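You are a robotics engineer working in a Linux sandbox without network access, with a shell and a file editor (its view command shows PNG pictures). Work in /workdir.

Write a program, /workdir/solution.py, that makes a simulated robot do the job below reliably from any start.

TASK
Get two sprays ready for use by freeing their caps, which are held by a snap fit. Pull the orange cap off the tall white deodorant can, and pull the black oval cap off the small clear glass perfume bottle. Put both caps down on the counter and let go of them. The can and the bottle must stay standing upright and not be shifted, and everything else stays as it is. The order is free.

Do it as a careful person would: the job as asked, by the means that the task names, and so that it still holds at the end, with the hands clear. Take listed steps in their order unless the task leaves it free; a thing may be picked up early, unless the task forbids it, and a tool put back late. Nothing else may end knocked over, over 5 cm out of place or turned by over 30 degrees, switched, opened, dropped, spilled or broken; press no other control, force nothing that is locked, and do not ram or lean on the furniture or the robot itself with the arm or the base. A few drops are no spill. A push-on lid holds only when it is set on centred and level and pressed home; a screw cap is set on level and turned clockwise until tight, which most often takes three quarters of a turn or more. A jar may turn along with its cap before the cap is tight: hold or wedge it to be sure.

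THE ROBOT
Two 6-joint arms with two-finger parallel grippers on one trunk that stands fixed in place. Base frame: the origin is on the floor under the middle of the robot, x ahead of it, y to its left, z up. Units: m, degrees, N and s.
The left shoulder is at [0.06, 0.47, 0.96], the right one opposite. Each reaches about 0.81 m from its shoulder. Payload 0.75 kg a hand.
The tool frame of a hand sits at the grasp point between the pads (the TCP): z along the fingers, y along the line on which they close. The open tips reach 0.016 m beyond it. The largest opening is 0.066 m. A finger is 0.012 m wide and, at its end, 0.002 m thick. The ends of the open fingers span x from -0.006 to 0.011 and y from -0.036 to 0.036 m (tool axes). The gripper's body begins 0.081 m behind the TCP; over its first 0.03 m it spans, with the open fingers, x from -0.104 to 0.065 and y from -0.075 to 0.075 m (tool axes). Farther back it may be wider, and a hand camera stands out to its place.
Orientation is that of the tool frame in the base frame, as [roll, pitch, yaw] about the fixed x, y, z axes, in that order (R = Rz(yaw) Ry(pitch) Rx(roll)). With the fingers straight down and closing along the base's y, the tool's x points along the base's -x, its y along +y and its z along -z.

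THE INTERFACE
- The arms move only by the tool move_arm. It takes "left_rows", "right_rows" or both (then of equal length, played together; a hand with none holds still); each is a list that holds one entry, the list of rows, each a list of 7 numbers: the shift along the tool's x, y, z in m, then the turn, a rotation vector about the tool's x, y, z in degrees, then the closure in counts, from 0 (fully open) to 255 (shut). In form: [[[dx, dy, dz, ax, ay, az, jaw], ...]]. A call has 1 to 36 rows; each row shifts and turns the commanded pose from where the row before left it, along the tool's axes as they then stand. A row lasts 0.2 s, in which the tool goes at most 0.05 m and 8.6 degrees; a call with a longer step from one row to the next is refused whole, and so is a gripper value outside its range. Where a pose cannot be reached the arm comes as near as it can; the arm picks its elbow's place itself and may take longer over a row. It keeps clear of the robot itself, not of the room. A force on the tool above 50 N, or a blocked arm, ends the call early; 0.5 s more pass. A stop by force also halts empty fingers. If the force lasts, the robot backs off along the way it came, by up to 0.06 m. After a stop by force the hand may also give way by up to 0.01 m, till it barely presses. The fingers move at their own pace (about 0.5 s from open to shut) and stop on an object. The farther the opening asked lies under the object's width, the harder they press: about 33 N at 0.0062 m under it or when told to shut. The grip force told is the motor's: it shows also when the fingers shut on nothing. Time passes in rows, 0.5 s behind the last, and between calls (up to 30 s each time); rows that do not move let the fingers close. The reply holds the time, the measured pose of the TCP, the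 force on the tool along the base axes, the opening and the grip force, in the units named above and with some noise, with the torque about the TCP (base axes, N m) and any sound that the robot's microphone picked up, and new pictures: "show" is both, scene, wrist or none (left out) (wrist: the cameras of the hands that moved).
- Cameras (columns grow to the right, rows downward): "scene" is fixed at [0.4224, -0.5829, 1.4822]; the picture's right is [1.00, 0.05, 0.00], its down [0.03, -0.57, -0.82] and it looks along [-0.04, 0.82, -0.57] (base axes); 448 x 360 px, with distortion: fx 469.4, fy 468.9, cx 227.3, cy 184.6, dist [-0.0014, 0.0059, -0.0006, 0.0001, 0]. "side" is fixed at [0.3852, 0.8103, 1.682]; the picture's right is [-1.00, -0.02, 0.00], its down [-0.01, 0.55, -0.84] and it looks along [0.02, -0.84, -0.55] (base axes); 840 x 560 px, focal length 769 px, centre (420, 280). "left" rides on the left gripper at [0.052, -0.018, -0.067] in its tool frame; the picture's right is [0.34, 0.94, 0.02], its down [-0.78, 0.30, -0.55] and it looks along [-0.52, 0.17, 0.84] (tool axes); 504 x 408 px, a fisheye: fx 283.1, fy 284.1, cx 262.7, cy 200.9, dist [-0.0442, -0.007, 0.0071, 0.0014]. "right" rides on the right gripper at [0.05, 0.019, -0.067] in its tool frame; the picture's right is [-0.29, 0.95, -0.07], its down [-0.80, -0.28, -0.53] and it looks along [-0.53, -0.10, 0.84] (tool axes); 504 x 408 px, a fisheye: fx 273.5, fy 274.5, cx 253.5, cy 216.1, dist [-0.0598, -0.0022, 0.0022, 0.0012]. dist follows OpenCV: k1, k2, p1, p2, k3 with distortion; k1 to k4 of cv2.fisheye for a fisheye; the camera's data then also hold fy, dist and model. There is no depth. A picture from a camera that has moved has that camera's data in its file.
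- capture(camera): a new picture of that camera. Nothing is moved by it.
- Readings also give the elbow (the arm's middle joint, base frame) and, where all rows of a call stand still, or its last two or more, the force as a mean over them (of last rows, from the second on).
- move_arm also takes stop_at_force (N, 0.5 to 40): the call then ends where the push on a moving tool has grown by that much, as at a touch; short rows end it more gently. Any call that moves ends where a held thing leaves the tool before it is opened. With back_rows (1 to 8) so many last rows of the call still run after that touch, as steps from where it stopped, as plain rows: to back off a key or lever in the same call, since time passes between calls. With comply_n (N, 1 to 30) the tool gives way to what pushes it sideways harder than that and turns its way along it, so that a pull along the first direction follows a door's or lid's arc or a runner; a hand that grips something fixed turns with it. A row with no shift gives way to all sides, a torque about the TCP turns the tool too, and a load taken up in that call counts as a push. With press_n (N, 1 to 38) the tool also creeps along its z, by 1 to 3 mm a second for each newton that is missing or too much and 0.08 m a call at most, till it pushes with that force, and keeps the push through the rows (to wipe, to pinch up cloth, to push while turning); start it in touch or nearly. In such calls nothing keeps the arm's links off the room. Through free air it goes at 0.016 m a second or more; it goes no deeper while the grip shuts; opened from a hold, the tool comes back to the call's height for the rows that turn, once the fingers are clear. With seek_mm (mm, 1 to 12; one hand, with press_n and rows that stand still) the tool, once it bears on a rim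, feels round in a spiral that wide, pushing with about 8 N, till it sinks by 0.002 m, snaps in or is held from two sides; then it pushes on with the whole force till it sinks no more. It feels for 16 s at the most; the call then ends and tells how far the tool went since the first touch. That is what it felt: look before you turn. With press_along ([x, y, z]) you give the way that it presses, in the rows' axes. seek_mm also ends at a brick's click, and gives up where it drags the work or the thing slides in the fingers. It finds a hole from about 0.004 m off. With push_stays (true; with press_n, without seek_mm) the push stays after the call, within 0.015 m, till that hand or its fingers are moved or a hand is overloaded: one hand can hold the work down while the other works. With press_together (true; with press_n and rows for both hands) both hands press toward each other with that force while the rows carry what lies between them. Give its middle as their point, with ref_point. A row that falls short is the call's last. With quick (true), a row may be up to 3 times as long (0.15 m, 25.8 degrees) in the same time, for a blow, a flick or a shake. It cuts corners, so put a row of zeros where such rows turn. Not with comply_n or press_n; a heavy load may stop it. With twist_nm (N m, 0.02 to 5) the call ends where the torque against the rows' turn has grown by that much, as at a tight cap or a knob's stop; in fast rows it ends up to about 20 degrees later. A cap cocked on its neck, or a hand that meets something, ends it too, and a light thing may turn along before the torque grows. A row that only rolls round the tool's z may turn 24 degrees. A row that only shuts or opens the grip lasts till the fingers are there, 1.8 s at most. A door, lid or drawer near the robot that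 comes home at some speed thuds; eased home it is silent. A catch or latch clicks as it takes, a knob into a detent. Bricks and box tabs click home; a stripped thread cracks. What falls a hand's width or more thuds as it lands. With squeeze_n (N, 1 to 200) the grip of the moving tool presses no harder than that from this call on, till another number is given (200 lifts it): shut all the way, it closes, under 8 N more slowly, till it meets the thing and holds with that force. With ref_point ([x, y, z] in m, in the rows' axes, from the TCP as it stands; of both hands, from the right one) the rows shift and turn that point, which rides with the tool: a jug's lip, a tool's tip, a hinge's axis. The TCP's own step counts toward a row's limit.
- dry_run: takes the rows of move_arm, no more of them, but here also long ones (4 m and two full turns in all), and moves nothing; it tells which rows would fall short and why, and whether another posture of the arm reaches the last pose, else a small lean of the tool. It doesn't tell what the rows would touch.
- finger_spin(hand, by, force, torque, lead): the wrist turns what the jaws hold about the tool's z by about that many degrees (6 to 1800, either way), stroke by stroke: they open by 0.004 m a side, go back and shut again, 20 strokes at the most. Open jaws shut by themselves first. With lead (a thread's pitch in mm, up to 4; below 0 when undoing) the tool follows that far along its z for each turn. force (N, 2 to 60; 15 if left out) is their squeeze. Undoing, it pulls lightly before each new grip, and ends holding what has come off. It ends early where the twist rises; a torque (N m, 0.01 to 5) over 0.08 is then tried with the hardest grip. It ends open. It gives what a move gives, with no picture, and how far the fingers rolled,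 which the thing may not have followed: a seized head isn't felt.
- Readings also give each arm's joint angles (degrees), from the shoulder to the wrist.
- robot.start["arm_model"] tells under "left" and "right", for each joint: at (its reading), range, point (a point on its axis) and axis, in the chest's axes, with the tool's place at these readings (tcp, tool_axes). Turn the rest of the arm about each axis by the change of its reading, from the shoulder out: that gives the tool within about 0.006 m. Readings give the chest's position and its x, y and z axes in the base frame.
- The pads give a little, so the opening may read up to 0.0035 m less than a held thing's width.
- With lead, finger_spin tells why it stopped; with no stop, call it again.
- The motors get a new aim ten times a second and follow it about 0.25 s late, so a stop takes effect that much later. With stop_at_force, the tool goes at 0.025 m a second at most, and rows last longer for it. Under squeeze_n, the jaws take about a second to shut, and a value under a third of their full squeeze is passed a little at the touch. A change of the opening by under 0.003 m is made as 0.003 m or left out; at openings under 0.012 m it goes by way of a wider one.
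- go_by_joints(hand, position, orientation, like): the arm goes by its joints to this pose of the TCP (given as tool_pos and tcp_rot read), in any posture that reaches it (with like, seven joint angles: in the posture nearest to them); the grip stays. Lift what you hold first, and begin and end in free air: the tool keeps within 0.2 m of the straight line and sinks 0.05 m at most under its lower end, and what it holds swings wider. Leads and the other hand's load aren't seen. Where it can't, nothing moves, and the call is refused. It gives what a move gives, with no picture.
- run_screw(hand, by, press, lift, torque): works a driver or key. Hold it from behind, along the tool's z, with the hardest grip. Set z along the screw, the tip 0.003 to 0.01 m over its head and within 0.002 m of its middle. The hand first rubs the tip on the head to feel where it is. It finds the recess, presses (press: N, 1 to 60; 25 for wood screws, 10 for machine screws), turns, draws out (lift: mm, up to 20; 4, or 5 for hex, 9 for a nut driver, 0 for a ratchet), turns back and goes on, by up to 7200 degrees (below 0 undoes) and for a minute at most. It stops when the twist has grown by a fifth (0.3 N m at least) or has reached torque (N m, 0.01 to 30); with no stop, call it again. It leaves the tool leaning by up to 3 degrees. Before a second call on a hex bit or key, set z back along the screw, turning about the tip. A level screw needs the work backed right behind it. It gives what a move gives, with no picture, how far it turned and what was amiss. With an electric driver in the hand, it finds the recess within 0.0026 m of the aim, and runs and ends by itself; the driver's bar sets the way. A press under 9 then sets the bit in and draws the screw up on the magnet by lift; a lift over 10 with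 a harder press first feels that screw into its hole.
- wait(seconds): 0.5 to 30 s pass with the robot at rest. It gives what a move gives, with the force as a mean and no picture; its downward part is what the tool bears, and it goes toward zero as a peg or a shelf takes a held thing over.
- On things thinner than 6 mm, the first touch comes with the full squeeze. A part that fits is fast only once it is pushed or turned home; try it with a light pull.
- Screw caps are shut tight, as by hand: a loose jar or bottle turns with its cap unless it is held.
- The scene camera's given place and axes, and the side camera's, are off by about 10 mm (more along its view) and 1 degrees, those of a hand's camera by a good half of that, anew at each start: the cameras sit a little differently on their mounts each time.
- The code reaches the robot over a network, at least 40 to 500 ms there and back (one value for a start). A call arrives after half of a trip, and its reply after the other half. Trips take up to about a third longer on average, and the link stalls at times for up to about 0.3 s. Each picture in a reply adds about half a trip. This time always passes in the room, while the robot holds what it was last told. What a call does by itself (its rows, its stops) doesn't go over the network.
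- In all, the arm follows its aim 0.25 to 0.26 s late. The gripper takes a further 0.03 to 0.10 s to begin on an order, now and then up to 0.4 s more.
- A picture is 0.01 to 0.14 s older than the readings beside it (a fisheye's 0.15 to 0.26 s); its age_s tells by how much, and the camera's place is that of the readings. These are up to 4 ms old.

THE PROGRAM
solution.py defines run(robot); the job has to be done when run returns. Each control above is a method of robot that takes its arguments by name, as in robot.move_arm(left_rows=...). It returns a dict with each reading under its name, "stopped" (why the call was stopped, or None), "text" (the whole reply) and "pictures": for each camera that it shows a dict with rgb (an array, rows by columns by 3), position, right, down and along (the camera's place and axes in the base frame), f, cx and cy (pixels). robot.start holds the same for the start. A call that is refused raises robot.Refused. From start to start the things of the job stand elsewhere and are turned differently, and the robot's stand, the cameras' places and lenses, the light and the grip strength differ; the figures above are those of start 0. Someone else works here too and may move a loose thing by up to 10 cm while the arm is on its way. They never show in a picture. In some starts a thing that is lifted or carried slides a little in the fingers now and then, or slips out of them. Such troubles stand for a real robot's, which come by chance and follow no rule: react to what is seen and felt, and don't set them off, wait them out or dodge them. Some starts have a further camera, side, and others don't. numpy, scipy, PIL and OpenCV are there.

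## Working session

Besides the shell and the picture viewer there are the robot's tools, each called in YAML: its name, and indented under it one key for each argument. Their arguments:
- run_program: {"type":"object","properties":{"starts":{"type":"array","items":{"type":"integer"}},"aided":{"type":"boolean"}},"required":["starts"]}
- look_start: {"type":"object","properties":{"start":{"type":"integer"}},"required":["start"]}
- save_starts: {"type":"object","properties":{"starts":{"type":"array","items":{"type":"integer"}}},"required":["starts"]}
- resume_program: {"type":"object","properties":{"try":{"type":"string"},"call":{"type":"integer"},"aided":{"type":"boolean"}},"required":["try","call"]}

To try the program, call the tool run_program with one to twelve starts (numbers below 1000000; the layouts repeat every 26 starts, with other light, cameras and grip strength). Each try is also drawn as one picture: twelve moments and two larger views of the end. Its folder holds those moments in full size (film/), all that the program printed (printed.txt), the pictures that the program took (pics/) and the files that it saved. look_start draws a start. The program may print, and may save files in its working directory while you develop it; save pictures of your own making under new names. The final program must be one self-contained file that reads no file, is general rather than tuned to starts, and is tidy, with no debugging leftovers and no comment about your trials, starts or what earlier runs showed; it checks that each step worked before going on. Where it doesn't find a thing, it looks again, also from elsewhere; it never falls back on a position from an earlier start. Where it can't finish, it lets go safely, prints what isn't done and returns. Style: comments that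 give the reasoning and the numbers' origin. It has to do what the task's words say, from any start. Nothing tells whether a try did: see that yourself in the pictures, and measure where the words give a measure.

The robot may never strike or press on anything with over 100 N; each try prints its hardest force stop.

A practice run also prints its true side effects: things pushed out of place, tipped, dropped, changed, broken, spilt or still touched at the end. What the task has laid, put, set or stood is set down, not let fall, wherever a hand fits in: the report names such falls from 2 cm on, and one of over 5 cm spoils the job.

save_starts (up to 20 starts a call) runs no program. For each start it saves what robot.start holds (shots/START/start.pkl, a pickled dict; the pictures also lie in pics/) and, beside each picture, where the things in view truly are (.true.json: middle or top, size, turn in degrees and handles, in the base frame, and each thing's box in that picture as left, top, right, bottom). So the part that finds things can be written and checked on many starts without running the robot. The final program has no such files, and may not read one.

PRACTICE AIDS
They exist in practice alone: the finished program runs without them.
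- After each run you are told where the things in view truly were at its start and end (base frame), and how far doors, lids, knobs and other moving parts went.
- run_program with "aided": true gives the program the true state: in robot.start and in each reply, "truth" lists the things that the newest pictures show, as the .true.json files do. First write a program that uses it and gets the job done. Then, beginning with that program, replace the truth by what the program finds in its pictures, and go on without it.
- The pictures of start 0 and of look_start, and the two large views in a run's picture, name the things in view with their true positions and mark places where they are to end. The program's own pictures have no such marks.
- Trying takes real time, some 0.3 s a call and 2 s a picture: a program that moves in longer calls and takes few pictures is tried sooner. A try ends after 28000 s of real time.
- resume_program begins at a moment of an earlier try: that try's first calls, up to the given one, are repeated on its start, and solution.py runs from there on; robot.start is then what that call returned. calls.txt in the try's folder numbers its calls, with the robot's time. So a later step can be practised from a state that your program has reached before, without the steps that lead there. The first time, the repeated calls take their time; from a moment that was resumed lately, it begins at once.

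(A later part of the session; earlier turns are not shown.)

```bash
cd /workdir/dev; wc -l main.py wrap.py; cat build.sh; sed -n 1,420p main.py
```

```text
 1172 main.py
   76 wrap.py
 1248 total
cd /workdir/dev; if [ "$1" = final ]; then cp main.py ../solution.py; else cat main.py wrap.py $2 > ../solution.py; fi
"""Pull the snap caps off a deodorant can and a perfume bottle and put them on the counter.

One hand holds the spray where it stands while the other pulls its cap straight up.
The joint readings are off by degrees, which would push a spray over, so every hand
picture also calibrates its arm: the fingers show where the camera sits, the room's
edges show its tilt, and a cap of known size shows its distance.

Lengths are in m and angles in radians, unless a name or a comment says otherwise.
"""
import itertools
from dataclasses import dataclass

import cv2
import numpy as np
from scipy.optimize import least_squares
from scipy.spatial.transform import Rotation

DEG = np.pi / 180
UP = np.array([0.0, 0.0, 1.0])
SIDE = {"left": 1, "right": -1}  # sign of y on that arm's side
OTHER = {"left": "right", "right": "left"}


class Setback(Exception):
    """A step did not work; the text says what was seen or felt."""


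# ---------------------------------------------------------------- geometry

def turn(axis, angle):
    """Rotation matrices about the x, y or z axis (0, 1, 2) for an array of angles."""
    i, j = (axis + 1) % 3, (axis + 2) % 3
    m = np.zeros(np.shape(angle) + (3, 3))
    m[..., axis, axis] = 1
    m[..., i, i] = m[..., j, j] = np.cos(angle)
    m[..., j, i] = np.sin(angle)
    m[..., i, j] = -m[..., j, i]
    return m


def rotvec(matrix):
    return Rotation.from_matrix(matrix).as_rotvec()


def rotmat(vector):
    return Rotation.from_rotvec(vector).as_matrix()


def norm(v):
    return np.linalg.norm(v, axis=-1)


def unit(v):
    return v / (norm(v)[..., None] + 1e-12)


def half_turn(angle):
    """The same angle within +-90 degrees, for things that look alike when turned half round."""
    return (angle + np.pi / 2) % np.pi - np.pi / 2


def grid(*axes):
    return np.stack(np.meshgrid(*axes, indexing="ij"), -1).reshape(-1, len(axes))


def pointing(heading, pitch):
    """Tool axes with the fingers `pitch` below level, closing level, the big housing on top."""
    return turn(2, heading) @ turn(1, pitch + 90 * DEG)


# ---------------------------------------------------------------- the arm

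# Link lengths and the upper arm's built-in crook follow from robot.start["arm_model"].
UPPER_ARM, FOREARM, HAND = 0.30585, 0.300, 0.1997
CROOK = 11.23 * DEG
SHOULDER = {h: np.array([0.06, 0.47 * s, 0.96]) for h, s in SIDE.items()}
# Joints: waist, shoulder, elbow, forearm roll, wrist bend, hand roll. Their ranges are cut
# so that elbow and wrist never straighten: there the robot could flip to another posture.
JOINT_MIN = np.array([-120, -60, 17, -160, 9, -160]) * DEG
JOINT_MAX = np.array([120, 69, 150, 160, 123, 160]) * DEG
# Servo stiffness in N m/rad, from the force read against the lag while pressing.
STIFFNESS = np.array([150, 240, 350, 55, 125, 30])
MOST_STRAIN = 4.8 * DEG  # with its sag, the shoulder would else count as blocked (7 degrees)
OPEN, SHUT, FULL_OPENING = 0, 255, 0.066


def links(q):
    """Elbow, wrist and TCP as seen from the shoulder, and the tool's axes."""
    waist = turn(2, q[..., 0])
    elbow = UPPER_ARM * (waist @ turn(1, q[..., 1] + CROOK - 90 * DEG))[..., 0]
    fore = waist @ turn(1, q[..., 1] + q[..., 2] - 90 * DEG)
    wrist = elbow + FOREARM * fore[..., 0]
    axes = fore @ turn(0, q[..., 3]) @ turn(1, q[..., 4]) @ turn(0, q[..., 5]) @ turn(1, 90 * DEG)
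    return elbow, wrist, wrist + HAND * axes[..., 2], axes


def solve_joints(tcp, axes):
    """Joints (elbow up, wrist bend positive) for a TCP seen from the shoulder; NaN if none."""
    wrist = tcp - HAND * axes[..., 2]
    d = norm(wrist)
    with np.errstate(invalid="ignore"):
        rise = np.arccos((UPPER_ARM**2 + d**2 - FOREARM**2) / (2 * UPPER_ARM * d))
        bend = np.arccos((d**2 - UPPER_ARM**2 - FOREARM**2) / (2 * UPPER_ARM * FOREARM))
    waist = np.arctan2(wrist[..., 1], wrist[..., 0])
    shoulder = 90 * DEG - CROOK - rise - np.arcsin(wrist[..., 2] / d)
    elbow = bend + CROOK
    m = turn(1, 90 * DEG - shoulder - elbow) @ turn(2, -waist) @ axes @ turn(1, -90 * DEG)
    return np.stack([waist, shoulder, elbow, np.arctan2(m[..., 1, 0], -m[..., 2, 0]),
                     np.arccos(m[..., 0, 0].clip(-1, 1)),
                     np.arctan2(m[..., 0, 1], m[..., 0, 2])], -1)


def distance(a, b):
    """How far two postures are apart: by the TCP, or by a joint at 0.25 m a radian."""
    return max(norm(links(a)[2] - links(b)[2]), 0.25 * abs(a - b).max())


def subdivide(waypoints, step):
    """Joint waypoints with so many more between them that none are over `step` apart."""
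    return np.vstack([waypoints[0]] + [np.linspace(a, b, int(distance(a, b) / step) + 2)[1:]
                                       for a, b in zip(waypoints, waypoints[1:])])


def in_range(q, slack=0.0):
    return ((q >= JOINT_MIN - slack) & (q <= JOINT_MAX + slack)).all(-1)


def link_rates(q):
    """How elbow, wrist, TCP and tool axes move per radian of each joint (6 x 3 each)."""
    step = 1e-5
    now, then = links(q), links(q + step * np.eye(6))
    shifts = [(b - a) / step for a, b in zip(now[:3], then[:3])]
    return *shifts, rotvec(then[3] @ now[3].T) / step


def lag(q, direction):
    """How far the joints rest from their command after moving in `direction` (-1, 0, 1 each).

    Sag and friction both grow with the weight on a joint. The figures (degrees, and degrees
    per N m of the arm's lumped masses in kg) were fitted to the readings of free moves.
    """
    elbow, wrist, tcp, _ = link_rates(q)
    weight = -9.81 * (1.1 * elbow + 1.19 * wrist + 0.49 * tcp)[:, 2]
    sag = [0, 0.26, 0, 0, 0, 0] + weight * [0, 0.109, 0.093, 0.56, 0.19, 0]
    friction = [0.16, 0.38, 0, 0.18, 0.11, 0.23] + abs(weight) * [0, 0.077, 0.087, 0, 0.24, 0]
    return (sag - direction * friction) * DEG


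# Balls (x, y, z, radius in mm, tool frame) that cover the hand, from the stated spans and
# its outline in the pictures. A finger's y counts from its pad.
FINGER_BALLS = np.array([[3, 1, 11, 6], [-2, 4, -1, 6], [9, 4, -1, 6], [-5, 7, -15, 9],
                         [11, 7, -15, 9], [-8, 11, -33, 13], [14, 11, -33, 13],
                         [-15, 11, -55, 15], [20, 11, -55, 15]]) / 1000
BODY_BALLS = np.array([[x, y, -94, 19] for x in (-8, 10) for y in (-61, -30, 30, 61)]
                      + [[0, 0, -125, 34], [-10, 0, -168, 34], [-78, 0, -122, 30],
                         [-45, 0, -125, 18]]) / 1000
FINGER_COUNT = 2 * len(FINGER_BALLS)
# Straight edges of an open finger's outline as its own camera sees them (ends in mm, tool
# frame), triangulated from both hands' pictures and scaled to the stated opening.
FINGER_EDGES = np.array([[[-24.3, 39.2, -47.1], [-1.4, 33, 16]], [[-1.4, 33, 16], [8.1, 33, 16]],
                         [[8.1, 35, 16], [15.6, 51.1, -21.2]]]) / 1000
PAD_X = 0.002  # a pad's middle lies this far along the tool's x


# ---------------------------------------------------------------- the sprays

def oval_solid(heights, half_widths, half_depths):
    """Surface points of a stack of ellipses given in mm."""
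    a = np.linspace(0, 2 * np.pi, 40, endpoint=False)
    return np.concatenate([np.c_[w * np.cos(a), d * np.sin(a), np.full(len(a), z)]
                           for z, w, d in zip(heights, half_widths, half_depths)]) / 1000


@dataclass(frozen=True, eq=False)
class Spray:
    """A spray's measures. Heights count from the counter; cap outlines are traced from pictures."""
    name: str
    oval: bool  # flat with a black cap, as against round with an orange one
    cap_shape: np.ndarray  # about the cap's middle
    cap_middle: float
    cap_half_height: float
    radius: float
    bare_top: float
    hold_heights: tuple
    pull_heights: tuple
    body_widths: tuple  # across the narrow and the wide way
    cap_widths: tuple


ORANGE_RADII = (18.94, 18.88, 18.0, 16.91, 16.05, 14.73, 12.2, 4.43)
# The fingertips reach 17 mm below the grip, so the can's cap is taken 22 mm above the rim.
CAN = Spray("deodorant can", False,
            oval_solid((-17.5, -8, 2, 8, 12, 14.5, 16.3, 17.5), ORANGE_RADII, ORANGE_RADII),
            cap_middle=0.1965, cap_half_height=0.0175, radius=0.023, bare_top=0.189,
            hold_heights=(0.07, 0.085, 0.10, 0.12, 0.14), pull_heights=(0.192,),
            body_widths=(0.046, 0.046), cap_widths=(0.037, 0.037))
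# The bottle is held just under its shoulders, which keeps the hand's camera off the counter.
BOTTLE = Spray("perfume bottle", True,
               oval_solid((-22.5, -20, -16, -10, -3, 4, 10, 15, 19, 21.5, 22.5),
                          (7.6, 9.44, 12.05, 14.31, 15.35, 15.03, 13.63, 11.28, 8.23, 4.15, 1),
                          (7.7, 8.59, 8.72, 8.77, 8.75, 8.75, 8.78, 8.8, 8.13, 4.52, 0.8)),
               cap_middle=0.078, cap_half_height=0.0225, radius=0.02, bare_top=0.062,
               hold_heights=(0.027, 0.033), pull_heights=(0.079, 0.085),
               body_widths=(0.023, 0.037), cap_widths=(0.0175, 0.030))
SPRAYS = (BOTTLE, CAN)


# ---------------------------------------------------------------- pictures

def sample(image, uv):
    """Bilinear values of a float image at an array of pixel positions."""
    flat = np.asarray(uv, np.float32).reshape(-1, 1, 2)
    most = 32000  # cv2.remap takes no longer maps
    parts = [cv2.remap(image, flat[i:i + most], None, cv2.INTER_LINEAR,
                       borderMode=cv2.BORDER_REPLICATE) for i in range(0, len(flat), most)]
    return np.concatenate(parts).reshape(np.shape(uv)[:-1] + image.shape[2:])


def blur(image, sigma):
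    return cv2.GaussianBlur(image.astype(np.float32), (0, 0), sigma)


def find_edges(field, uv, outward, reach):
    """Offset (px) along each normal at which `field` falls most, and that fall over 2 px."""
    t = np.arange(-reach - 1, reach + 1.01, 0.5)
    profile = sample(field, uv[:, None] + t[:, None] * outward[:, None])
    fall, t = profile[:, :-4] - profile[:, 4:], t[2:-2]
    k = (fall * np.exp(-0.5 * (t / reach) ** 2))[:, 1:-1].argmax(1) + 1
    before, peak, after = (fall[np.arange(len(k)), k + i] for i in (-1, 0, 1))
    between = 0.25 * (after - before) / np.maximum(2 * peak - before - after, 1e-6)
    return t[k] + between.clip(-0.5, 0.5), peak


class View:
    """A picture, its camera, and how much each pixel looks like either cap."""

    def __init__(self, picture):
        self.position = np.array(picture["position"], float)
        axes = np.array([picture[k] for k in ("right", "down", "along")], float).T
        self.axes = rotmat(rotvec(axes))
        self.focal = np.array([picture["f"], picture.get("fy", picture["f"])])
        self.centre = np.array([picture["cx"], picture["cy"]])
        self.fisheye = picture.get("model") == "fisheye"
        self.dist = list(picture.get("dist", []))[:4 if self.fisheye else 2]
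        self.hand = self.joints = None
        rgb = np.asarray(picture["rgb"], np.float32)
        self.gray = rgb @ np.float32([0.299, 0.587, 0.114])
        # Counter and tiles are the bright part of any picture, so they serve as white.
        white = np.percentile(self.gray, 85)
        bright = self.gray > 0.7 * white
        self.light = self.gray / white
        self.colour = blur(rgb, 0.7) / np.median(rgb[bright] / self.light[bright, None], 0)
        # The orange cap is 0.3 to 0.4 redder than green (log ratio; the 0.12 calms dark
        # pixels). The black cap has a quarter of white's brightness.
        redness = np.log((self.colour[..., 0] + 0.12) / (self.colour[..., 1] + 0.12))
        self.likeness = {CAN: (redness / 0.3).clip(0, 1.2),
                         BOTTLE: ((0.8 - self.light) / 0.55).clip(0, 1.1)}
        self.hidden = np.pad(np.zeros_like(self.gray)[3:-3, 3:-3], 3, constant_values=1)

    def distort(self, t):
        return t * (1 + sum(k * t ** (2 * i + 2) for i, k in enumerate(self.dist)))

    def pixels(self, local):
        """Pixels of points given in the camera's own axes."""
        r, z = norm(local[..., :2]), local[..., 2]
        t = np.arctan2(r, z) if self.fisheye else (r / np.maximum(z, 1e-6)).clip(0, 1.5)
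        return unit(local[..., :2]) * self.distort(t)[..., None] * self.focal + self.centre

    def project(self, points):
        return self.pixels((points - self.position) @ self.axes)

    def rays(self, uv):
        """Unit directions in the base frame through these pixels."""
        xy = (uv - self.centre) / self.focal
        t = r = norm(xy)[..., None] + 1e-9
        for _ in range(6):
            t = t * r / self.distort(t)
        angle = t if self.fisheye else np.arctan(t)
        return np.concatenate([unit(xy) * np.sin(angle), np.cos(angle)], -1) @ self.axes.T

    def hide(self, points):
        """Mark what lies behind the convex body with these corners as unseen."""
        hull = cv2.convexHull(self.project(points).round().astype(np.int32))
        cv2.fillConvexPoly(self.hidden, hull, 1)

    def shows(self, points):
        return sample(self.hidden, self.project(points)) < 0.5


def fit_mount(view, tcp, axes):
    """Place and axes of a hand's camera in the tool frame, from the open fingers' outline.

    Also gives the share of that outline that was met.
    """
    place, facing = axes.T @ (view.position - tcp), axes.T @ view.axes
    points, along = np.array([(a + t * (b - a), side * 0.01 * (b - a)) for side in (1, -1)
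                              for (a, b), n in zip(FINGER_EDGES * [1, side, 1], (14, 5, 12))
                              for t in np.linspace(0, 1, n + 2)[1:-1]]).transpose(1, 0, 2)

    def pixels(x, p=points):
        return view.pixels((p - place - x[:3]) @ facing @ rotmat(x[3:]))

    def misses(x, edge, weight):
        return np.r_[((pixels(x) - edge) * outward).sum(1) * weight / 0.3, x / spread]

    spread = np.repeat([0.005, 0.5 * DEG], 3)  # the stated error of the camera's data
    x = np.zeros(6)
    outward = unit(pixels(x, points + along) - pixels(x))[:, ::-1] * [1, -1]
    dark = -np.minimum(view.light, 0.6)
    shifts = grid(*[np.linspace(-0.015, 0.015, 16)] * 3)
    uv, soft = pixels(x, points - shifts[:, None]), blur(dark, 3)
    contrast = sample(soft, uv - 4 * outward) - sample(soft, uv + 4 * outward)
    x[:3] = shifts[contrast.mean(1).argmax()]
    for reach in (10, 5, 3, 3):
        offset, fall = find_edges(dark, pixels(x), outward, reach)
        edge, weight = pixels(x) + offset[:, None] * outward, (fall / 0.1).clip(0, 1)
        x = least_squares(misses, x, x_scale=spread, loss="soft_l1", f_scale=2,
                          args=(edge, weight)).x
    return place + x[:3], facing @ rotmat(x[3:]), (weight * (abs(offset) < 0.7)).mean()


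def fit_room(view):
    """The turn that lines a view up with the room's tiles and edges, and its covariance."""
    log = np.log(view.gray + 10)
    crisp = (128 + 400 * (log - blur(log, 4))).clip(0, 255).astype(np.uint8)  # tile joints are faint
    ends = cv2.createLineSegmentDetector().detect(crisp)[0].reshape(-1, 2, 2)
    near_robot = cv2.dilate(np.float32(blur(view.light, 2) < 0.43), np.ones((21, 21)))
    ends = ends[(norm(ends[:, 0] - ends[:, 1]) > 12) & (sample(near_robot, ends.mean(1)) < 0.5)]
    # A line along a room axis spans, with the camera, a plane that contains that axis.
    rays = view.rays(ends)
    planes = np.cross(rays[:, 0], rays[:, 1])
    length, planes = norm(planes), unit(planes)
    lever = np.sqrt(1 - unit(rays.sum(1)) ** 2).clip(0.25)
    noise = np.hypot(0.4 / (length * view.focal[0]), 0.006)
    tilts = np.arange(-9, 9.1, 1.5) * DEG
    turns = rotmat(grid(tilts, tilts, np.arange(-15, 15.1, 1.5) * DEG))
    miss = (abs(planes @ turns.transpose(0, 2, 1)) / lever).min(-1) / np.hypot(noise, 0.015)
    best = turns[(np.exp(-miss**2 / 2) @ length).argmax()]
    for _ in range(15):
        turned = planes @ best.T
        axis = np.eye(3)[(abs(turned) / lever).argmin(1)]
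        scale = (lever * axis).sum(1) * noise
        miss, rate = (turned * axis).sum(1) / scale, np.cross(turned, axis) / scale[:, None]
        weight = 1 / (1 + (miss / 2) ** 2) ** 2
        information = rate.T @ (weight[:, None] * rate) + 100 * np.eye(3)
        best = rotmat(-np.linalg.solve(information, rate.T @ (weight * miss))) @ best
    return best, np.linalg.inv(information)


@dataclass
class Sighting:
    view: View
    middle: np.ndarray
    yaw: float
    covariance: np.ndarray  # of x, y, z and yaw
    match: float  # share of the outline met: 0.8 to 1 for a cap in clear view


def across(ray):
    """Level and upward directions at right angles to a line of sight."""
    level = unit(np.cross(ray, UP))
    return level, np.cross(level, ray)


def cap_guesses(view, spray, low, high, count):
    """Places in the box low..high where a blob of the cap's colour, size and outline shows."""
    field = blur(view.likeness[spray], 0.8)
    nearest = max(0.06, norm(view.position - view.position.clip(low, high)))
    farthest = norm(np.maximum(abs(view.position - low), abs(view.position - high)))
    places = [np.empty((0, 3))]
    for depth in np.exp(np.arange(np.log(nearest), np.log(farthest) + 0.08, 0.08)):
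        step = max(1, 0.003 * view.focal[0] / depth)
        uv = grid(*[np.arange(0, n, step) for n in field.shape[::-1]]).astype(int)
        rays = view.rays(uv[(field * (1 - view.hidden))[uv[:, 1], uv[:, 0]] > 0.55])
        to_height = ((low[2] + high[2]) / 2 - view.position[2]) / rays[:, 2:]
        points = view.position + rays * to_height.clip(depth / 1.04, depth * 1.04)
        places.append(points[((points > low) & (points < high)).all(1)])
    places = np.concatenate(places)
    if not len(places):
        return []
    level, upward = across(unit(places - view.position)[:, None])
    a = np.linspace(0, 2 * np.pi, 16, endpoint=False)[:, None]
    spokes = unit(level * np.cos(a) + 0.6 * upward * np.sin(a))
    # Neither cap reaches 29 mm from its middle, which rules out the inside of bigger things.
    apart = (sample(field, view.project(places[:, None] + 0.029 * spokes)) < 0.5).mean(1) > 0.35
    if not apart.any():
        return []
    places, spokes = places[apart], spokes[apart].astype(np.float32)
    pixel = norm(places - view.position) / view.focal[0]
    gap = np.maximum(0.0028, 1.3 * pixel)[:, None, None] * spokes
    score = np.zeros(len(places))
    for yaw in np.arange(4 if spray.oval else 1) * 45 * DEG:
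        shape = np.float32(spray.cap_shape[::3] @ turn(2, yaw).T)
        rim = places[:, None] + shape[(spokes @ shape.T).argmax(-1)]
        contrast = sample(field, view.project(rim - gap)) - sample(field, view.project(rim + gap))
        score = np.maximum(score, contrast.clip(-0.1, 0.7).mean(1))
    guesses, uv = [], view.project(places)
    while len(guesses) < count and score.max() > 0.2:
        k = score.argmax()
        guesses.append(places[k])
        score[norm(uv - uv[k]) * pixel[k] < 0.015] = 0
    return guesses


def cap_outline(view, shape, middle):
    """48 points of `shape` evenly along its outline, their pixels and outward normals."""
    ray, points = unit(middle - view.position), shape + middle - view.position
    flat = points @ np.array(across(ray)).T / (points @ ray)[:, None]
    hull = cv2.convexHull(np.float32(1000 * flat), returnPoints=False)[:, 0]
    hull = np.r_[hull, hull[0]]
    way = np.r_[0, np.cumsum(norm(np.diff(flat[hull], axis=0)))]
    even = np.linspace(0, way[-1], 48, endpoint=False)
    rim = np.stack([np.interp(even, way, column) for column in shape[hull].T], 1)
    uv = view.project(rim + middle)
    normal = unit(np.roll(uv, -1, 0) - np.roll(uv, 1, 0))[:, ::-1] * [1, -1]
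    return rim, uv, normal * np.sign(((uv - uv.mean(0)) * normal).sum())


def fit_cap(view, spray, middle, yaw, height):
    """Move the upright cap's outline onto the edges in the picture."""
```

```bash
cd /workdir/dev; sed -n 420,800p main.py
```

```text
    """Move the upright cap's outline onto the edges in the picture."""
    x, expected = np.r_[middle, yaw], np.r_[middle[:2], height, yaw]
    prior = 1 / np.array([0.1, 0.1, 0.015, 0.7]) ** 2
    scale = view.focal[0] / norm(middle - view.position)  # px per m
    for reach in np.maximum(2, scale * np.array([5, 4, 3, 2, 2, 1.5, 1.5, 1.5]) / 1000):
        rim, uv, outward = cap_outline(view, spray.cap_shape @ turn(2, x[3]).T, x[:3])
        seen = view.shows(1.1 * rim + x[:3])
        if not spray.oval:
            # From below, the can's rim hides the cap's foot: it juts out by up to 13 mm.
            ray = x[:3] - spray.cap_half_height * UP - view.position
            seen &= rim[:, 2] + spray.cap_half_height >= 0.013 * ray[2] / norm(ray[:2])
        offset, fall = find_edges(view.likeness[spray], uv, outward, reach)
        sharp = (fall / 0.25).clip(0, 1) * seen
        moves = [*np.eye(3), np.cross(UP, rim) * spray.oval]
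        rate = np.stack([((view.project(rim + x[:3] + 1e-4 * m) - uv) * outward).sum(1) / 1e-4
                         for m in moves], 1)
        weight = (sharp / 0.7 / (1 + (offset / (0.3 * reach)) ** 2)) ** 2
        information = rate.T @ (weight[:, None] * rate) + np.diag(prior)
        step = np.linalg.solve(information, rate.T @ (weight * offset) + prior * (expected - x))
        x += step / max(1, norm(step[:3]) / 0.015, abs(step[3]) / 0.3)
    met = sharp * np.exp(-0.5 * (offset / max(0.5, 0.0005 * scale)) ** 2)
    return Sighting(view, x[:3], x[3], np.linalg.inv(information),
                    met.sum() / max(seen.sum(), 0.6 * len(seen)))


def find_caps(view, spray, middle, span, count):
    """Sightings of the cap within `span` of `middle`, the best first."""
    found = []
    for guess in cap_guesses(view, spray, middle - span, middle + span, count):
        fits = [fit_cap(view, spray, guess, yaw, middle[2])
                for yaw in np.arange(6 if spray.oval else 1) * 30 * DEG]
        found.append(max(fits, key=lambda s: s.match))
    found = [s for s in found if (abs(s.middle - middle) < span).all()]
    return sorted(found, key=lambda s: -s.match)


# ---------------------------------------------------------------- what is known

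class World:
    """A Kalman filter over the arms' errors and the sprays' places, and the room they leave."""

    OFFSETS = {"left": slice(0, 6), "right": slice(6, 12)}  # true less read joint angles
    BASE = {"left": slice(12, 15), "right": slice(15, 18)}  # true less stated shoulder
    PLACE = {CAN: slice(18, 21), BOTTLE: slice(21, 24)}  # x, y, yaw of the wide way
    COUNTER, ROOM_YAW = 24, 25
    CELL = 0.005
    MAP_X, MAP_Y = np.arange(0.2, 0.85, CELL), np.arange(-0.6, 0.6, CELL)

    def __init__(self):
        self.x = np.zeros(26)
        spread = np.zeros(26)
        for hand in SIDE:
            # Of the stated 2 to 6 degrees, most lies in the two roll joints.
            spread[self.OFFSETS[hand]] = np.array([1.1, 0.5, 0.6, 4, 1.2, 2.5]) * DEG
            spread[self.BASE[hand]] = 0.004
        # The usual height of a vanity top, as a wide first guess for the search.
        self.x[self.COUNTER], spread[self.COUNTER] = 0.86, 0.03
        spread[self.ROOM_YAW] = 10 * DEG
        self.covariance = np.diag(spread**2)
        self.mount = {}  # hand: camera's place and axes in the tool frame, and their quality
        self.located = set()
        self.bare = set()  # sprays whose cap is off
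        self.laid = {}  # spray: where its cap lies
        self.free = self.to_clutter = None  # distance maps of the counter

    @property
    def counter(self):
        return self.x[self.COUNTER]

    def foot(self, spray):
        return np.r_[self.x[self.PLACE[spray]][:2], self.counter]

    def yaw(self, spray):
        return self.x[self.PLACE[spray]][2]

    def shoulder(self, hand):
        return SHOULDER[hand] + self.x[self.BASE[hand]]

    def heading(self, hand, point):
        """Direction from an arm's shoulder to a point, seen from above."""
        d = point - self.shoulder(hand)
        return np.arctan2(d[..., 1], d[..., 0])

    def tool(self, hand, q, x=None):
        """True TCP and tool axes at the joint readings q."""
        x = self.x if x is None else x
        _, _, tcp, axes = links(q + x[self.OFFSETS[hand]])
        return tcp + SHOULDER[hand] + x[self.BASE[hand]], axes

    def joints(self, hand, tcp, axes):
        """Joint readings that truly put the tool there."""
        return solve_joints(tcp - self.shoulder(hand), axes) - self.x[self.OFFSETS[hand]]

    def camera(self, view, x=None):
        tcp, axes = self.tool(view.hand, view.joints, x)
        place, facing, _ = self.mount[view.hand]
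        return tcp + axes @ place, axes @ facing

    def update(self, miss, noise):
        """Take in that miss(x) is zero within `noise`, unless that is five sigmas off."""
        now = miss(self.x)
        rate = np.stack([(miss(self.x + 1e-6 * e) - now) / 1e-6 for e in np.eye(len(self.x))], 1)
        inverse = np.linalg.inv(rate @ self.covariance @ rate.T + noise)
        if now @ inverse @ now > 25:
            return False
        gain = self.covariance @ rate.T @ inverse
        self.x = self.x - gain @ now
        self.covariance = self.covariance - gain @ rate @ self.covariance
        self.covariance = (self.covariance + self.covariance.T) / 2
        return True

    def see_room(self, view):
        """Correct the arm's errors by the room's edges in a hand picture."""
        # Play and flex add about 0.1 degrees and half a millimetre from pose to pose.
        for part, drift in ((self.OFFSETS[view.hand], 0.05 * DEG), (self.BASE[view.hand], 0.0005)):
            self.covariance[part, part] += np.eye(part.stop - part.start) * drift**2
        view.position, view.axes = self.camera(view)
        to_room, noise = fit_room(view)
        seen = to_room @ view.axes
        self.update(lambda x: rotvec(turn(2, x[self.ROOM_YAW]) @ self.camera(view, x)[1] @ seen.T),
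                    4 * noise + np.diag(np.array([0.35, 0.35, 1]) * DEG) ** 2)
        view.position, view.axes = self.camera(view)

    def see_cap(self, spray, sighting):
        """Take in a hand camera's sighting; False if the spray cannot be where it was."""
        view = sighting.view
        line = sighting.middle - view.position

        def miss(x):
            position, axes = self.camera(view, x)
            change = axes @ view.axes.T
            *xy, yaw = x[self.PLACE[spray]]
            return np.r_[position + change @ line - [*xy, x[self.COUNTER] + spray.cap_middle],
                         half_turn(sighting.yaw + rotvec(change)[2] - yaw) * spray.oval]

        # Beyond the fit's own scatter: 0.3 degrees in bearing, 1.2 % in range, 2 degrees in yaw.
        # An oval's outline fits its mirror image too, so a yaw that is far off counts little.
        yaw_noise = np.hypot(2 * DEG, miss(self.x)[3])
        noise = sighting.covariance + np.diag([0.005 * norm(line)] * 3 + [yaw_noise]) ** 2
        noise[:3, :3] += 0.012**2 * np.outer(line, line)
        return self.update(miss, noise / min(1, sighting.match / 0.85) ** 6)

    def relocate(self, spray, sightings):
        """Forget where the spray was, and start anew from these sightings."""
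        part, yaws = self.PLACE[spray], np.array([s.yaw for s in sightings])
        self.x[part] = *sightings[0].middle[:2], min(yaws, key=lambda y: abs(half_turn(yaws - y)).sum())
        self.covariance[part, :] = self.covariance[:, part] = 0
        self.covariance[part, part] = np.diag([0.05, 0.05, 5 * DEG]) ** 2
        self.located.add(spray)
        for sighting in sightings:
            self.see_cap(spray, sighting)

    def map_counter(self, views):
        """Find the bare counter: what looks plain and pale from more than one side."""
        cells = grid(self.MAP_X, self.MAP_Y, [self.counter]).reshape(len(self.MAP_X), -1, 3)
        to_spray = np.min([norm(cells - self.foot(s)) for s in self.located], 0)
        plain_votes, seen_votes = np.zeros((2,) + to_spray.shape)
        for view in views:
            seen = view.shows(cells)
            if (seen & (to_spray < 0.15)).sum() < 200:
                continue
            colour = np.log(sample(view.colour, view.project(cells)) + 0.05)
            colour -= np.percentile(colour[seen & (to_spray < 0.15)], 65, axis=0)
            light = colour.mean(-1)
            edge = cv2.morphologyEx(light, cv2.MORPH_GRADIENT, np.ones((3, 3)))
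            plain_votes += seen & (np.ptp(colour, axis=-1) < 0.12) & (light > -0.3) & (edge < 0.2)
            seen_votes += seen
        plain = (plain_votes >= np.maximum(2, 0.3 * seen_votes)) | (to_spray < 0.035)
        # Things lie behind the sprays; what isn't counter in front of them is the floor.
        behind = cells[..., 0] > min(self.foot(s)[0] for s in self.located)
        self.free, self.to_clutter = (self.CELL * cv2.distanceTransform(np.uint8(m), cv2.DIST_L2, 5)
                                      for m in (plain, plain | ~behind))

    def on_map(self, values, points):
        cell = (points[..., [1, 0]] - [self.MAP_Y[0], self.MAP_X[0]]) / self.CELL
        return sample(values, cell)

    def balls(self, hand, q, opening=FULL_OPENING, carrying=False):
        """Middles and radii of balls that cover the arm, the fingers first."""
        place, facing, _ = self.mount[hand]
        camera = np.r_[place - 0.008 * facing[:, 2], 0.013]  # a 16 mm cube behind its lens
        local = np.vstack([FINGER_BALLS, FINGER_BALLS * [1, -1, 1, 1], BODY_BALLS, camera]
                          + [[0, 0, 0, 0.025]] * carrying)
        elbow, wrist, tcp, axes = links(q + self.x[self.OFFSETS[hand]])
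        spread = np.asarray(opening)[..., None] / 2 * axes[..., 1]
        elbow, wrist, tcp, spread = (p[..., None, :] for p in (elbow, wrist, tcp, spread))
        forearm = wrist + np.linspace(0, 1, 11)[:, None] * (elbow - wrist)
        middles = np.concatenate([tcp + local[:, :3] @ axes.swapaxes(-1, -2), forearm], -2)
        middles[..., :FINGER_COUNT, :] += np.repeat([[1], [-1]], len(FINGER_BALLS), 0) * spread
        return middles + self.shoulder(hand), np.r_[local[:, 3], [0.03] * 9, 0.045, 0.05]

    def gap(self, middles, radii, target=None):
        """Least distance from the balls to any thing; the fingers may straddle `target`."""
        height = middles[..., 2] - self.counter

        def to_post(aside, top):
            return np.hypot(np.maximum(aside, 0), np.maximum(height - top, 0)) - radii

        gaps = [np.ones_like(height)]
        for spray in self.located:
            top = spray.bare_top if spray in self.bare else spray.cap_middle + spray.cap_half_height
            gaps.append(to_post(norm(middles[..., :2] - self.foot(spray)[:2]) - spray.radius, top))
            if spray is target:
                gaps[-1][..., :FINGER_COUNT] = 1
        gaps += [to_post(norm(middles[..., :2] - p[:2]) - 0.03, 0.045) for p in self.laid.values()]
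        return np.min(gaps, 0).min(-1)

    def headroom(self, middles, radii):
        """Least height of the balls over the counter, and least distance to what lies on it."""
        height = middles[..., 2] - self.counter
        aside = 1.0 if self.to_clutter is None else self.on_map(self.to_clutter, middles)
        over = np.maximum(height - 0.045, 0)  # the brushes and the sponge are lower than that
        return (height - radii).min(-1), (np.hypot(aside, over) - radii).min(-1)


def ball_gap(a, b):
    """Least distance between two sets of balls."""
    (p, p_radii), (q, q_radii) = a, b
    square = (p**2).sum(-1)[..., None] + (q**2).sum(-1)[..., None, :] - 2 * p @ q.swapaxes(-1, -2)
    return (np.sqrt(abs(square)) - p_radii[:, None] - q_radii).min((-1, -2))


def crowding(gap, ample, least):
    """A cost that is 0 for an ample gap, 1 at the least one, and endless below that."""
    return np.where(gap >= least, (np.maximum(ample - gap, 0) / (ample - least)) ** 2, np.inf)


# ---------------------------------------------------------------- planning

# Where a hand may wait before it goes in: how far back, how far up, and how much steeper.
# From all of them it sees the cap. Steeper ones keep the wrist of a stretched arm bent;
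# those from above serve where the other spray leaves no room behind the hand.
STANDOFFS = ((0.06, 0, 0), (0.06, 0, 12 * DEG), (0.06, 0, 24 * DEG),
             (0.03, 0.03, 0), (0.03, 0.03, 12 * DEG), (0.012, 0.04, 6 * DEG))
NEAR = 0.7  # share of the way out to the standoff at which the hand has its last look
PLAY = 0.007  # between each finger and the spray on the way in: thrice the aim's error
LIFT = 0.04  # how far the pulling hand rises with the cap


@dataclass
class Grip:
    """How a hand takes a spray. The numbers may be arrays, to weigh many grips at once."""
    hand: str
    spray: Spray
    pulling: bool  # takes the cap, as against the body
    standoff: tuple
    heading: float  # from the bottle's wide way; for the can, from the base's x
    pitch: float
    height: float
    short: float  # how far toward the fingertips the spray's axis lies

    @property
    def width(self):
        narrow, wide = self.spray.cap_widths if self.pulling else self.spray.body_widths
        return np.hypot(narrow * np.cos(self.heading), wide * np.sin(self.heading))

    def joints(self, world, out=0.0):
        """Joint readings at the grip, or a share `out` of the way to the standoff."""
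        back, rise, dip = self.standoff
        if not self.spray.oval:
            rise = np.maximum(rise, self.spray.bare_top - self.height)  # else the rim hides the cap
        axes = pointing(self.heading + world.yaw(self.spray) * self.spray.oval, self.pitch + out * dip)
        tcp = (world.foot(self.spray) + np.multiply.outer(self.height + out * rise, UP)
               - PAD_X * axes[..., 0] - np.asarray(self.short + out * back)[..., None] * axes[..., 2])
        return world.joints(self.hand, tcp, axes)


def raised(q, height):
    """The joints q with the shoulder alone turned so far that the TCP rises by `height`."""
    return q - np.multiply.outer(height / norm(links(q)[2][..., :2]), np.eye(6)[1])


def grip_costs(world, grips):
    """What speaks against each grip and its way in: tight gaps, straight joints, a poor hold."""
    shares = np.array([1, NEAR, 0.5, 0.3, 0.15, 0])
    way = np.stack([grips.joints(world, out) for out in shares], 1)
    way = np.concatenate([way, raised(way[:, -1:], LIFT * grips.pulling)], 1)
    usable = in_range(way).all(1) & (abs(np.diff(way, axis=1)).max((1, 2)) < 35 * DEG)
    cost = np.where(usable, 3 * (grips.short / 0.01).clip(0) ** 2, np.inf)
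    if not usable.any():
        return cost
    way = way[usable]
    opening = np.where(np.r_[shares, 0] >= NEAR, FULL_OPENING, grips.width[usable, None] + 2 * PLAY)
    middles, radii = world.balls(grips.hand, way, opening)
    over_counter, to_clutter = (g.min(1) for g in world.headroom(middles, radii))
    cost[usable] += (8 * crowding(world.gap(middles, radii, grips.spray).min(1), 0.035, 0.005)
                     + 3 * crowding(over_counter, 0.02, 0.006)
                     + 4 * crowding(to_clutter, 0.015, -0.03)
                     + crowding(way[..., 4].min(1), 25 * DEG, 0)
                     + crowding(way[..., 2].min(1), 35 * DEG, CROOK) + 0.1 * abs(way[:, -1, 3]))
    askew = grips.spray.oval * np.sin(grips.heading) ** 2  # flat things sit best by their faces
    if grips.pulling:
        # A steep hand can stand the cap up afterwards; both caps are thickest low down.
        return cost + crowding(grips.pitch, 44 * DEG, -10 * DEG) + 3 * askew + 30 * grips.height
    return cost + 0.5 * askew + 5 * grips.height


def good_grips(world, spray, hand, pulling, count):
    """The cheapest grips of one hand: their costs, the grips, and the arm's balls at each."""
    radial = world.heading(hand, world.foot(spray)) - world.yaw(spray) * spray.oval
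    if spray.oval and not pulling:
        headings = np.arange(4) * 90 * DEG  # square to the glass, or the grip would turn it
    else:
        headings = radial + np.sinh(np.linspace(-2, 2, 41)) * 22 * DEG  # finest straight ahead
    pitches = np.arange(-4, 73, 4) if pulling else np.arange(0, 45, 2 if spray.oval else 6)
    table = grid(headings, pitches * DEG, spray.pull_heights if pulling else spray.hold_heights,
                 [0.009] if pulling and not spray.oval else [0, 0.004, 0.007, 0.01])
    costs = np.array([grip_costs(world, Grip(hand, spray, pulling, standoff, *table.T)) + 0.2 * rank
                      for rank, standoff in enumerate(STANDOFFS)])
    best = [k for k in np.argsort(costs.min(0))[:count] if np.isfinite(costs[:, k].min())]
    chosen = Grip(hand, spray, pulling, STANDOFFS[0], *table[best].T)
    return (costs.min(0)[best],
            [Grip(hand, spray, pulling, STANDOFFS[costs[:, k].argmin()], *table[k]) for k in best],
            world.balls(hand, chosen.joints(world), chosen.width))


def plan_grips(world, spray):
    """The best pair of a holding and a pulling grip."""
    plans = []
    for hand in SIDE:
        hold_costs, holds, (middles, radii) = good_grips(world, spray, hand, False, 80)
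        pull_costs, pulls, pull_balls = good_grips(world, spray, OTHER[hand], True, 600)
        for cost, hold, hold_middles in zip(hold_costs, holds if pulls else [], middles):
            apart = ball_gap(pull_balls, (hold_middles, radii))
            total = cost + pull_costs + 6 * crowding(apart, 0.022, 0.004)
            plans.append((total.min(), hold, pulls[total.argmin()]))
    cost, *pair = min(plans, key=lambda plan: plan[0], default=[np.inf])
    if cost == np.inf:
        raise Setback(f"the two hands cannot both get at the {spray.name} where it stands")
    return pair


def plan_route(world, hand, start, goal, other, opening, carrying):
    """Joint waypoints from start to goal that keep clear of the things and the other arm.

    Either end may first be raised, drawn in or swung aside; the cheapest such way wins.
    """
    def clearance(q):
        balls = world.balls(hand, q, opening, carrying)
        over_counter, to_clutter = world.headroom(*balls)
        # Heights are known better than the rest; tall things stand beyond x = 0.68.
        return np.min([world.gap(*balls), ball_gap(balls, other), over_counter + 0.01,
                       to_clutter + 0.02, (0.70 - balls[0][..., 0] - balls[1]).min(-1)], 0)

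    def cost(a, b):
        near = crowding(clearance(subdivide([a, b], 0.01)), 0.06, least)
        return distance(a, b) * (1 + 20 * near.mean()) if np.isfinite(near).all() else np.inf

    least = min(0.02, clearance(np.array([start, goal])).min() - 0.003)
    detours = np.array([[swing, -rise - fold, 1.6 * fold, 0, 0, 0] for swing, rise, fold
                        in grid([0, -10, 10], [0, 6, 14, 28], [0, 10, 25])]) * DEG
    firsts, lasts = ([(cost(end, end + d), end + d) for d in detours
                      if not d.any() or in_range(end + d, 4 * DEG)] for end in (start, goal))
    pairs = sorted(((a + b, distance(p, q), p, q) for (a, p), (b, q)
                    in itertools.product(firsts, lasts)), key=lambda pair: pair[0] + pair[1])
    best, route = np.inf, None
    for ends, shortest, p, q in pairs:
        if ends + shortest >= best:
            break
        total = ends + cost(p, q)
        if total < best:
            best, route = total, [p, q, goal]
    if route is None:
        raise Setback(f"the {hand} arm has no clear way")
    return route


# ---------------------------------------------------------------- moving

class Arms:
    """Drives the soft arms along joint waypoints, leading each joint by its expected lag."""

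    def __init__(self, robot):
        self.robot = robot
        self.reply = robot.start
        self.heard = ""
        self.jaw = dict.fromkeys(SIDE, OPEN)
        self.command = {h: self.pose(h) for h in SIDE}
        self.direction = {h: np.zeros(6, int) for h in SIDE}
        # What the lag model misses, learnt for each direction (0, 1, -1) and joint.
        self.trim = {h: np.zeros((3, 6)) for h in SIDE}
```

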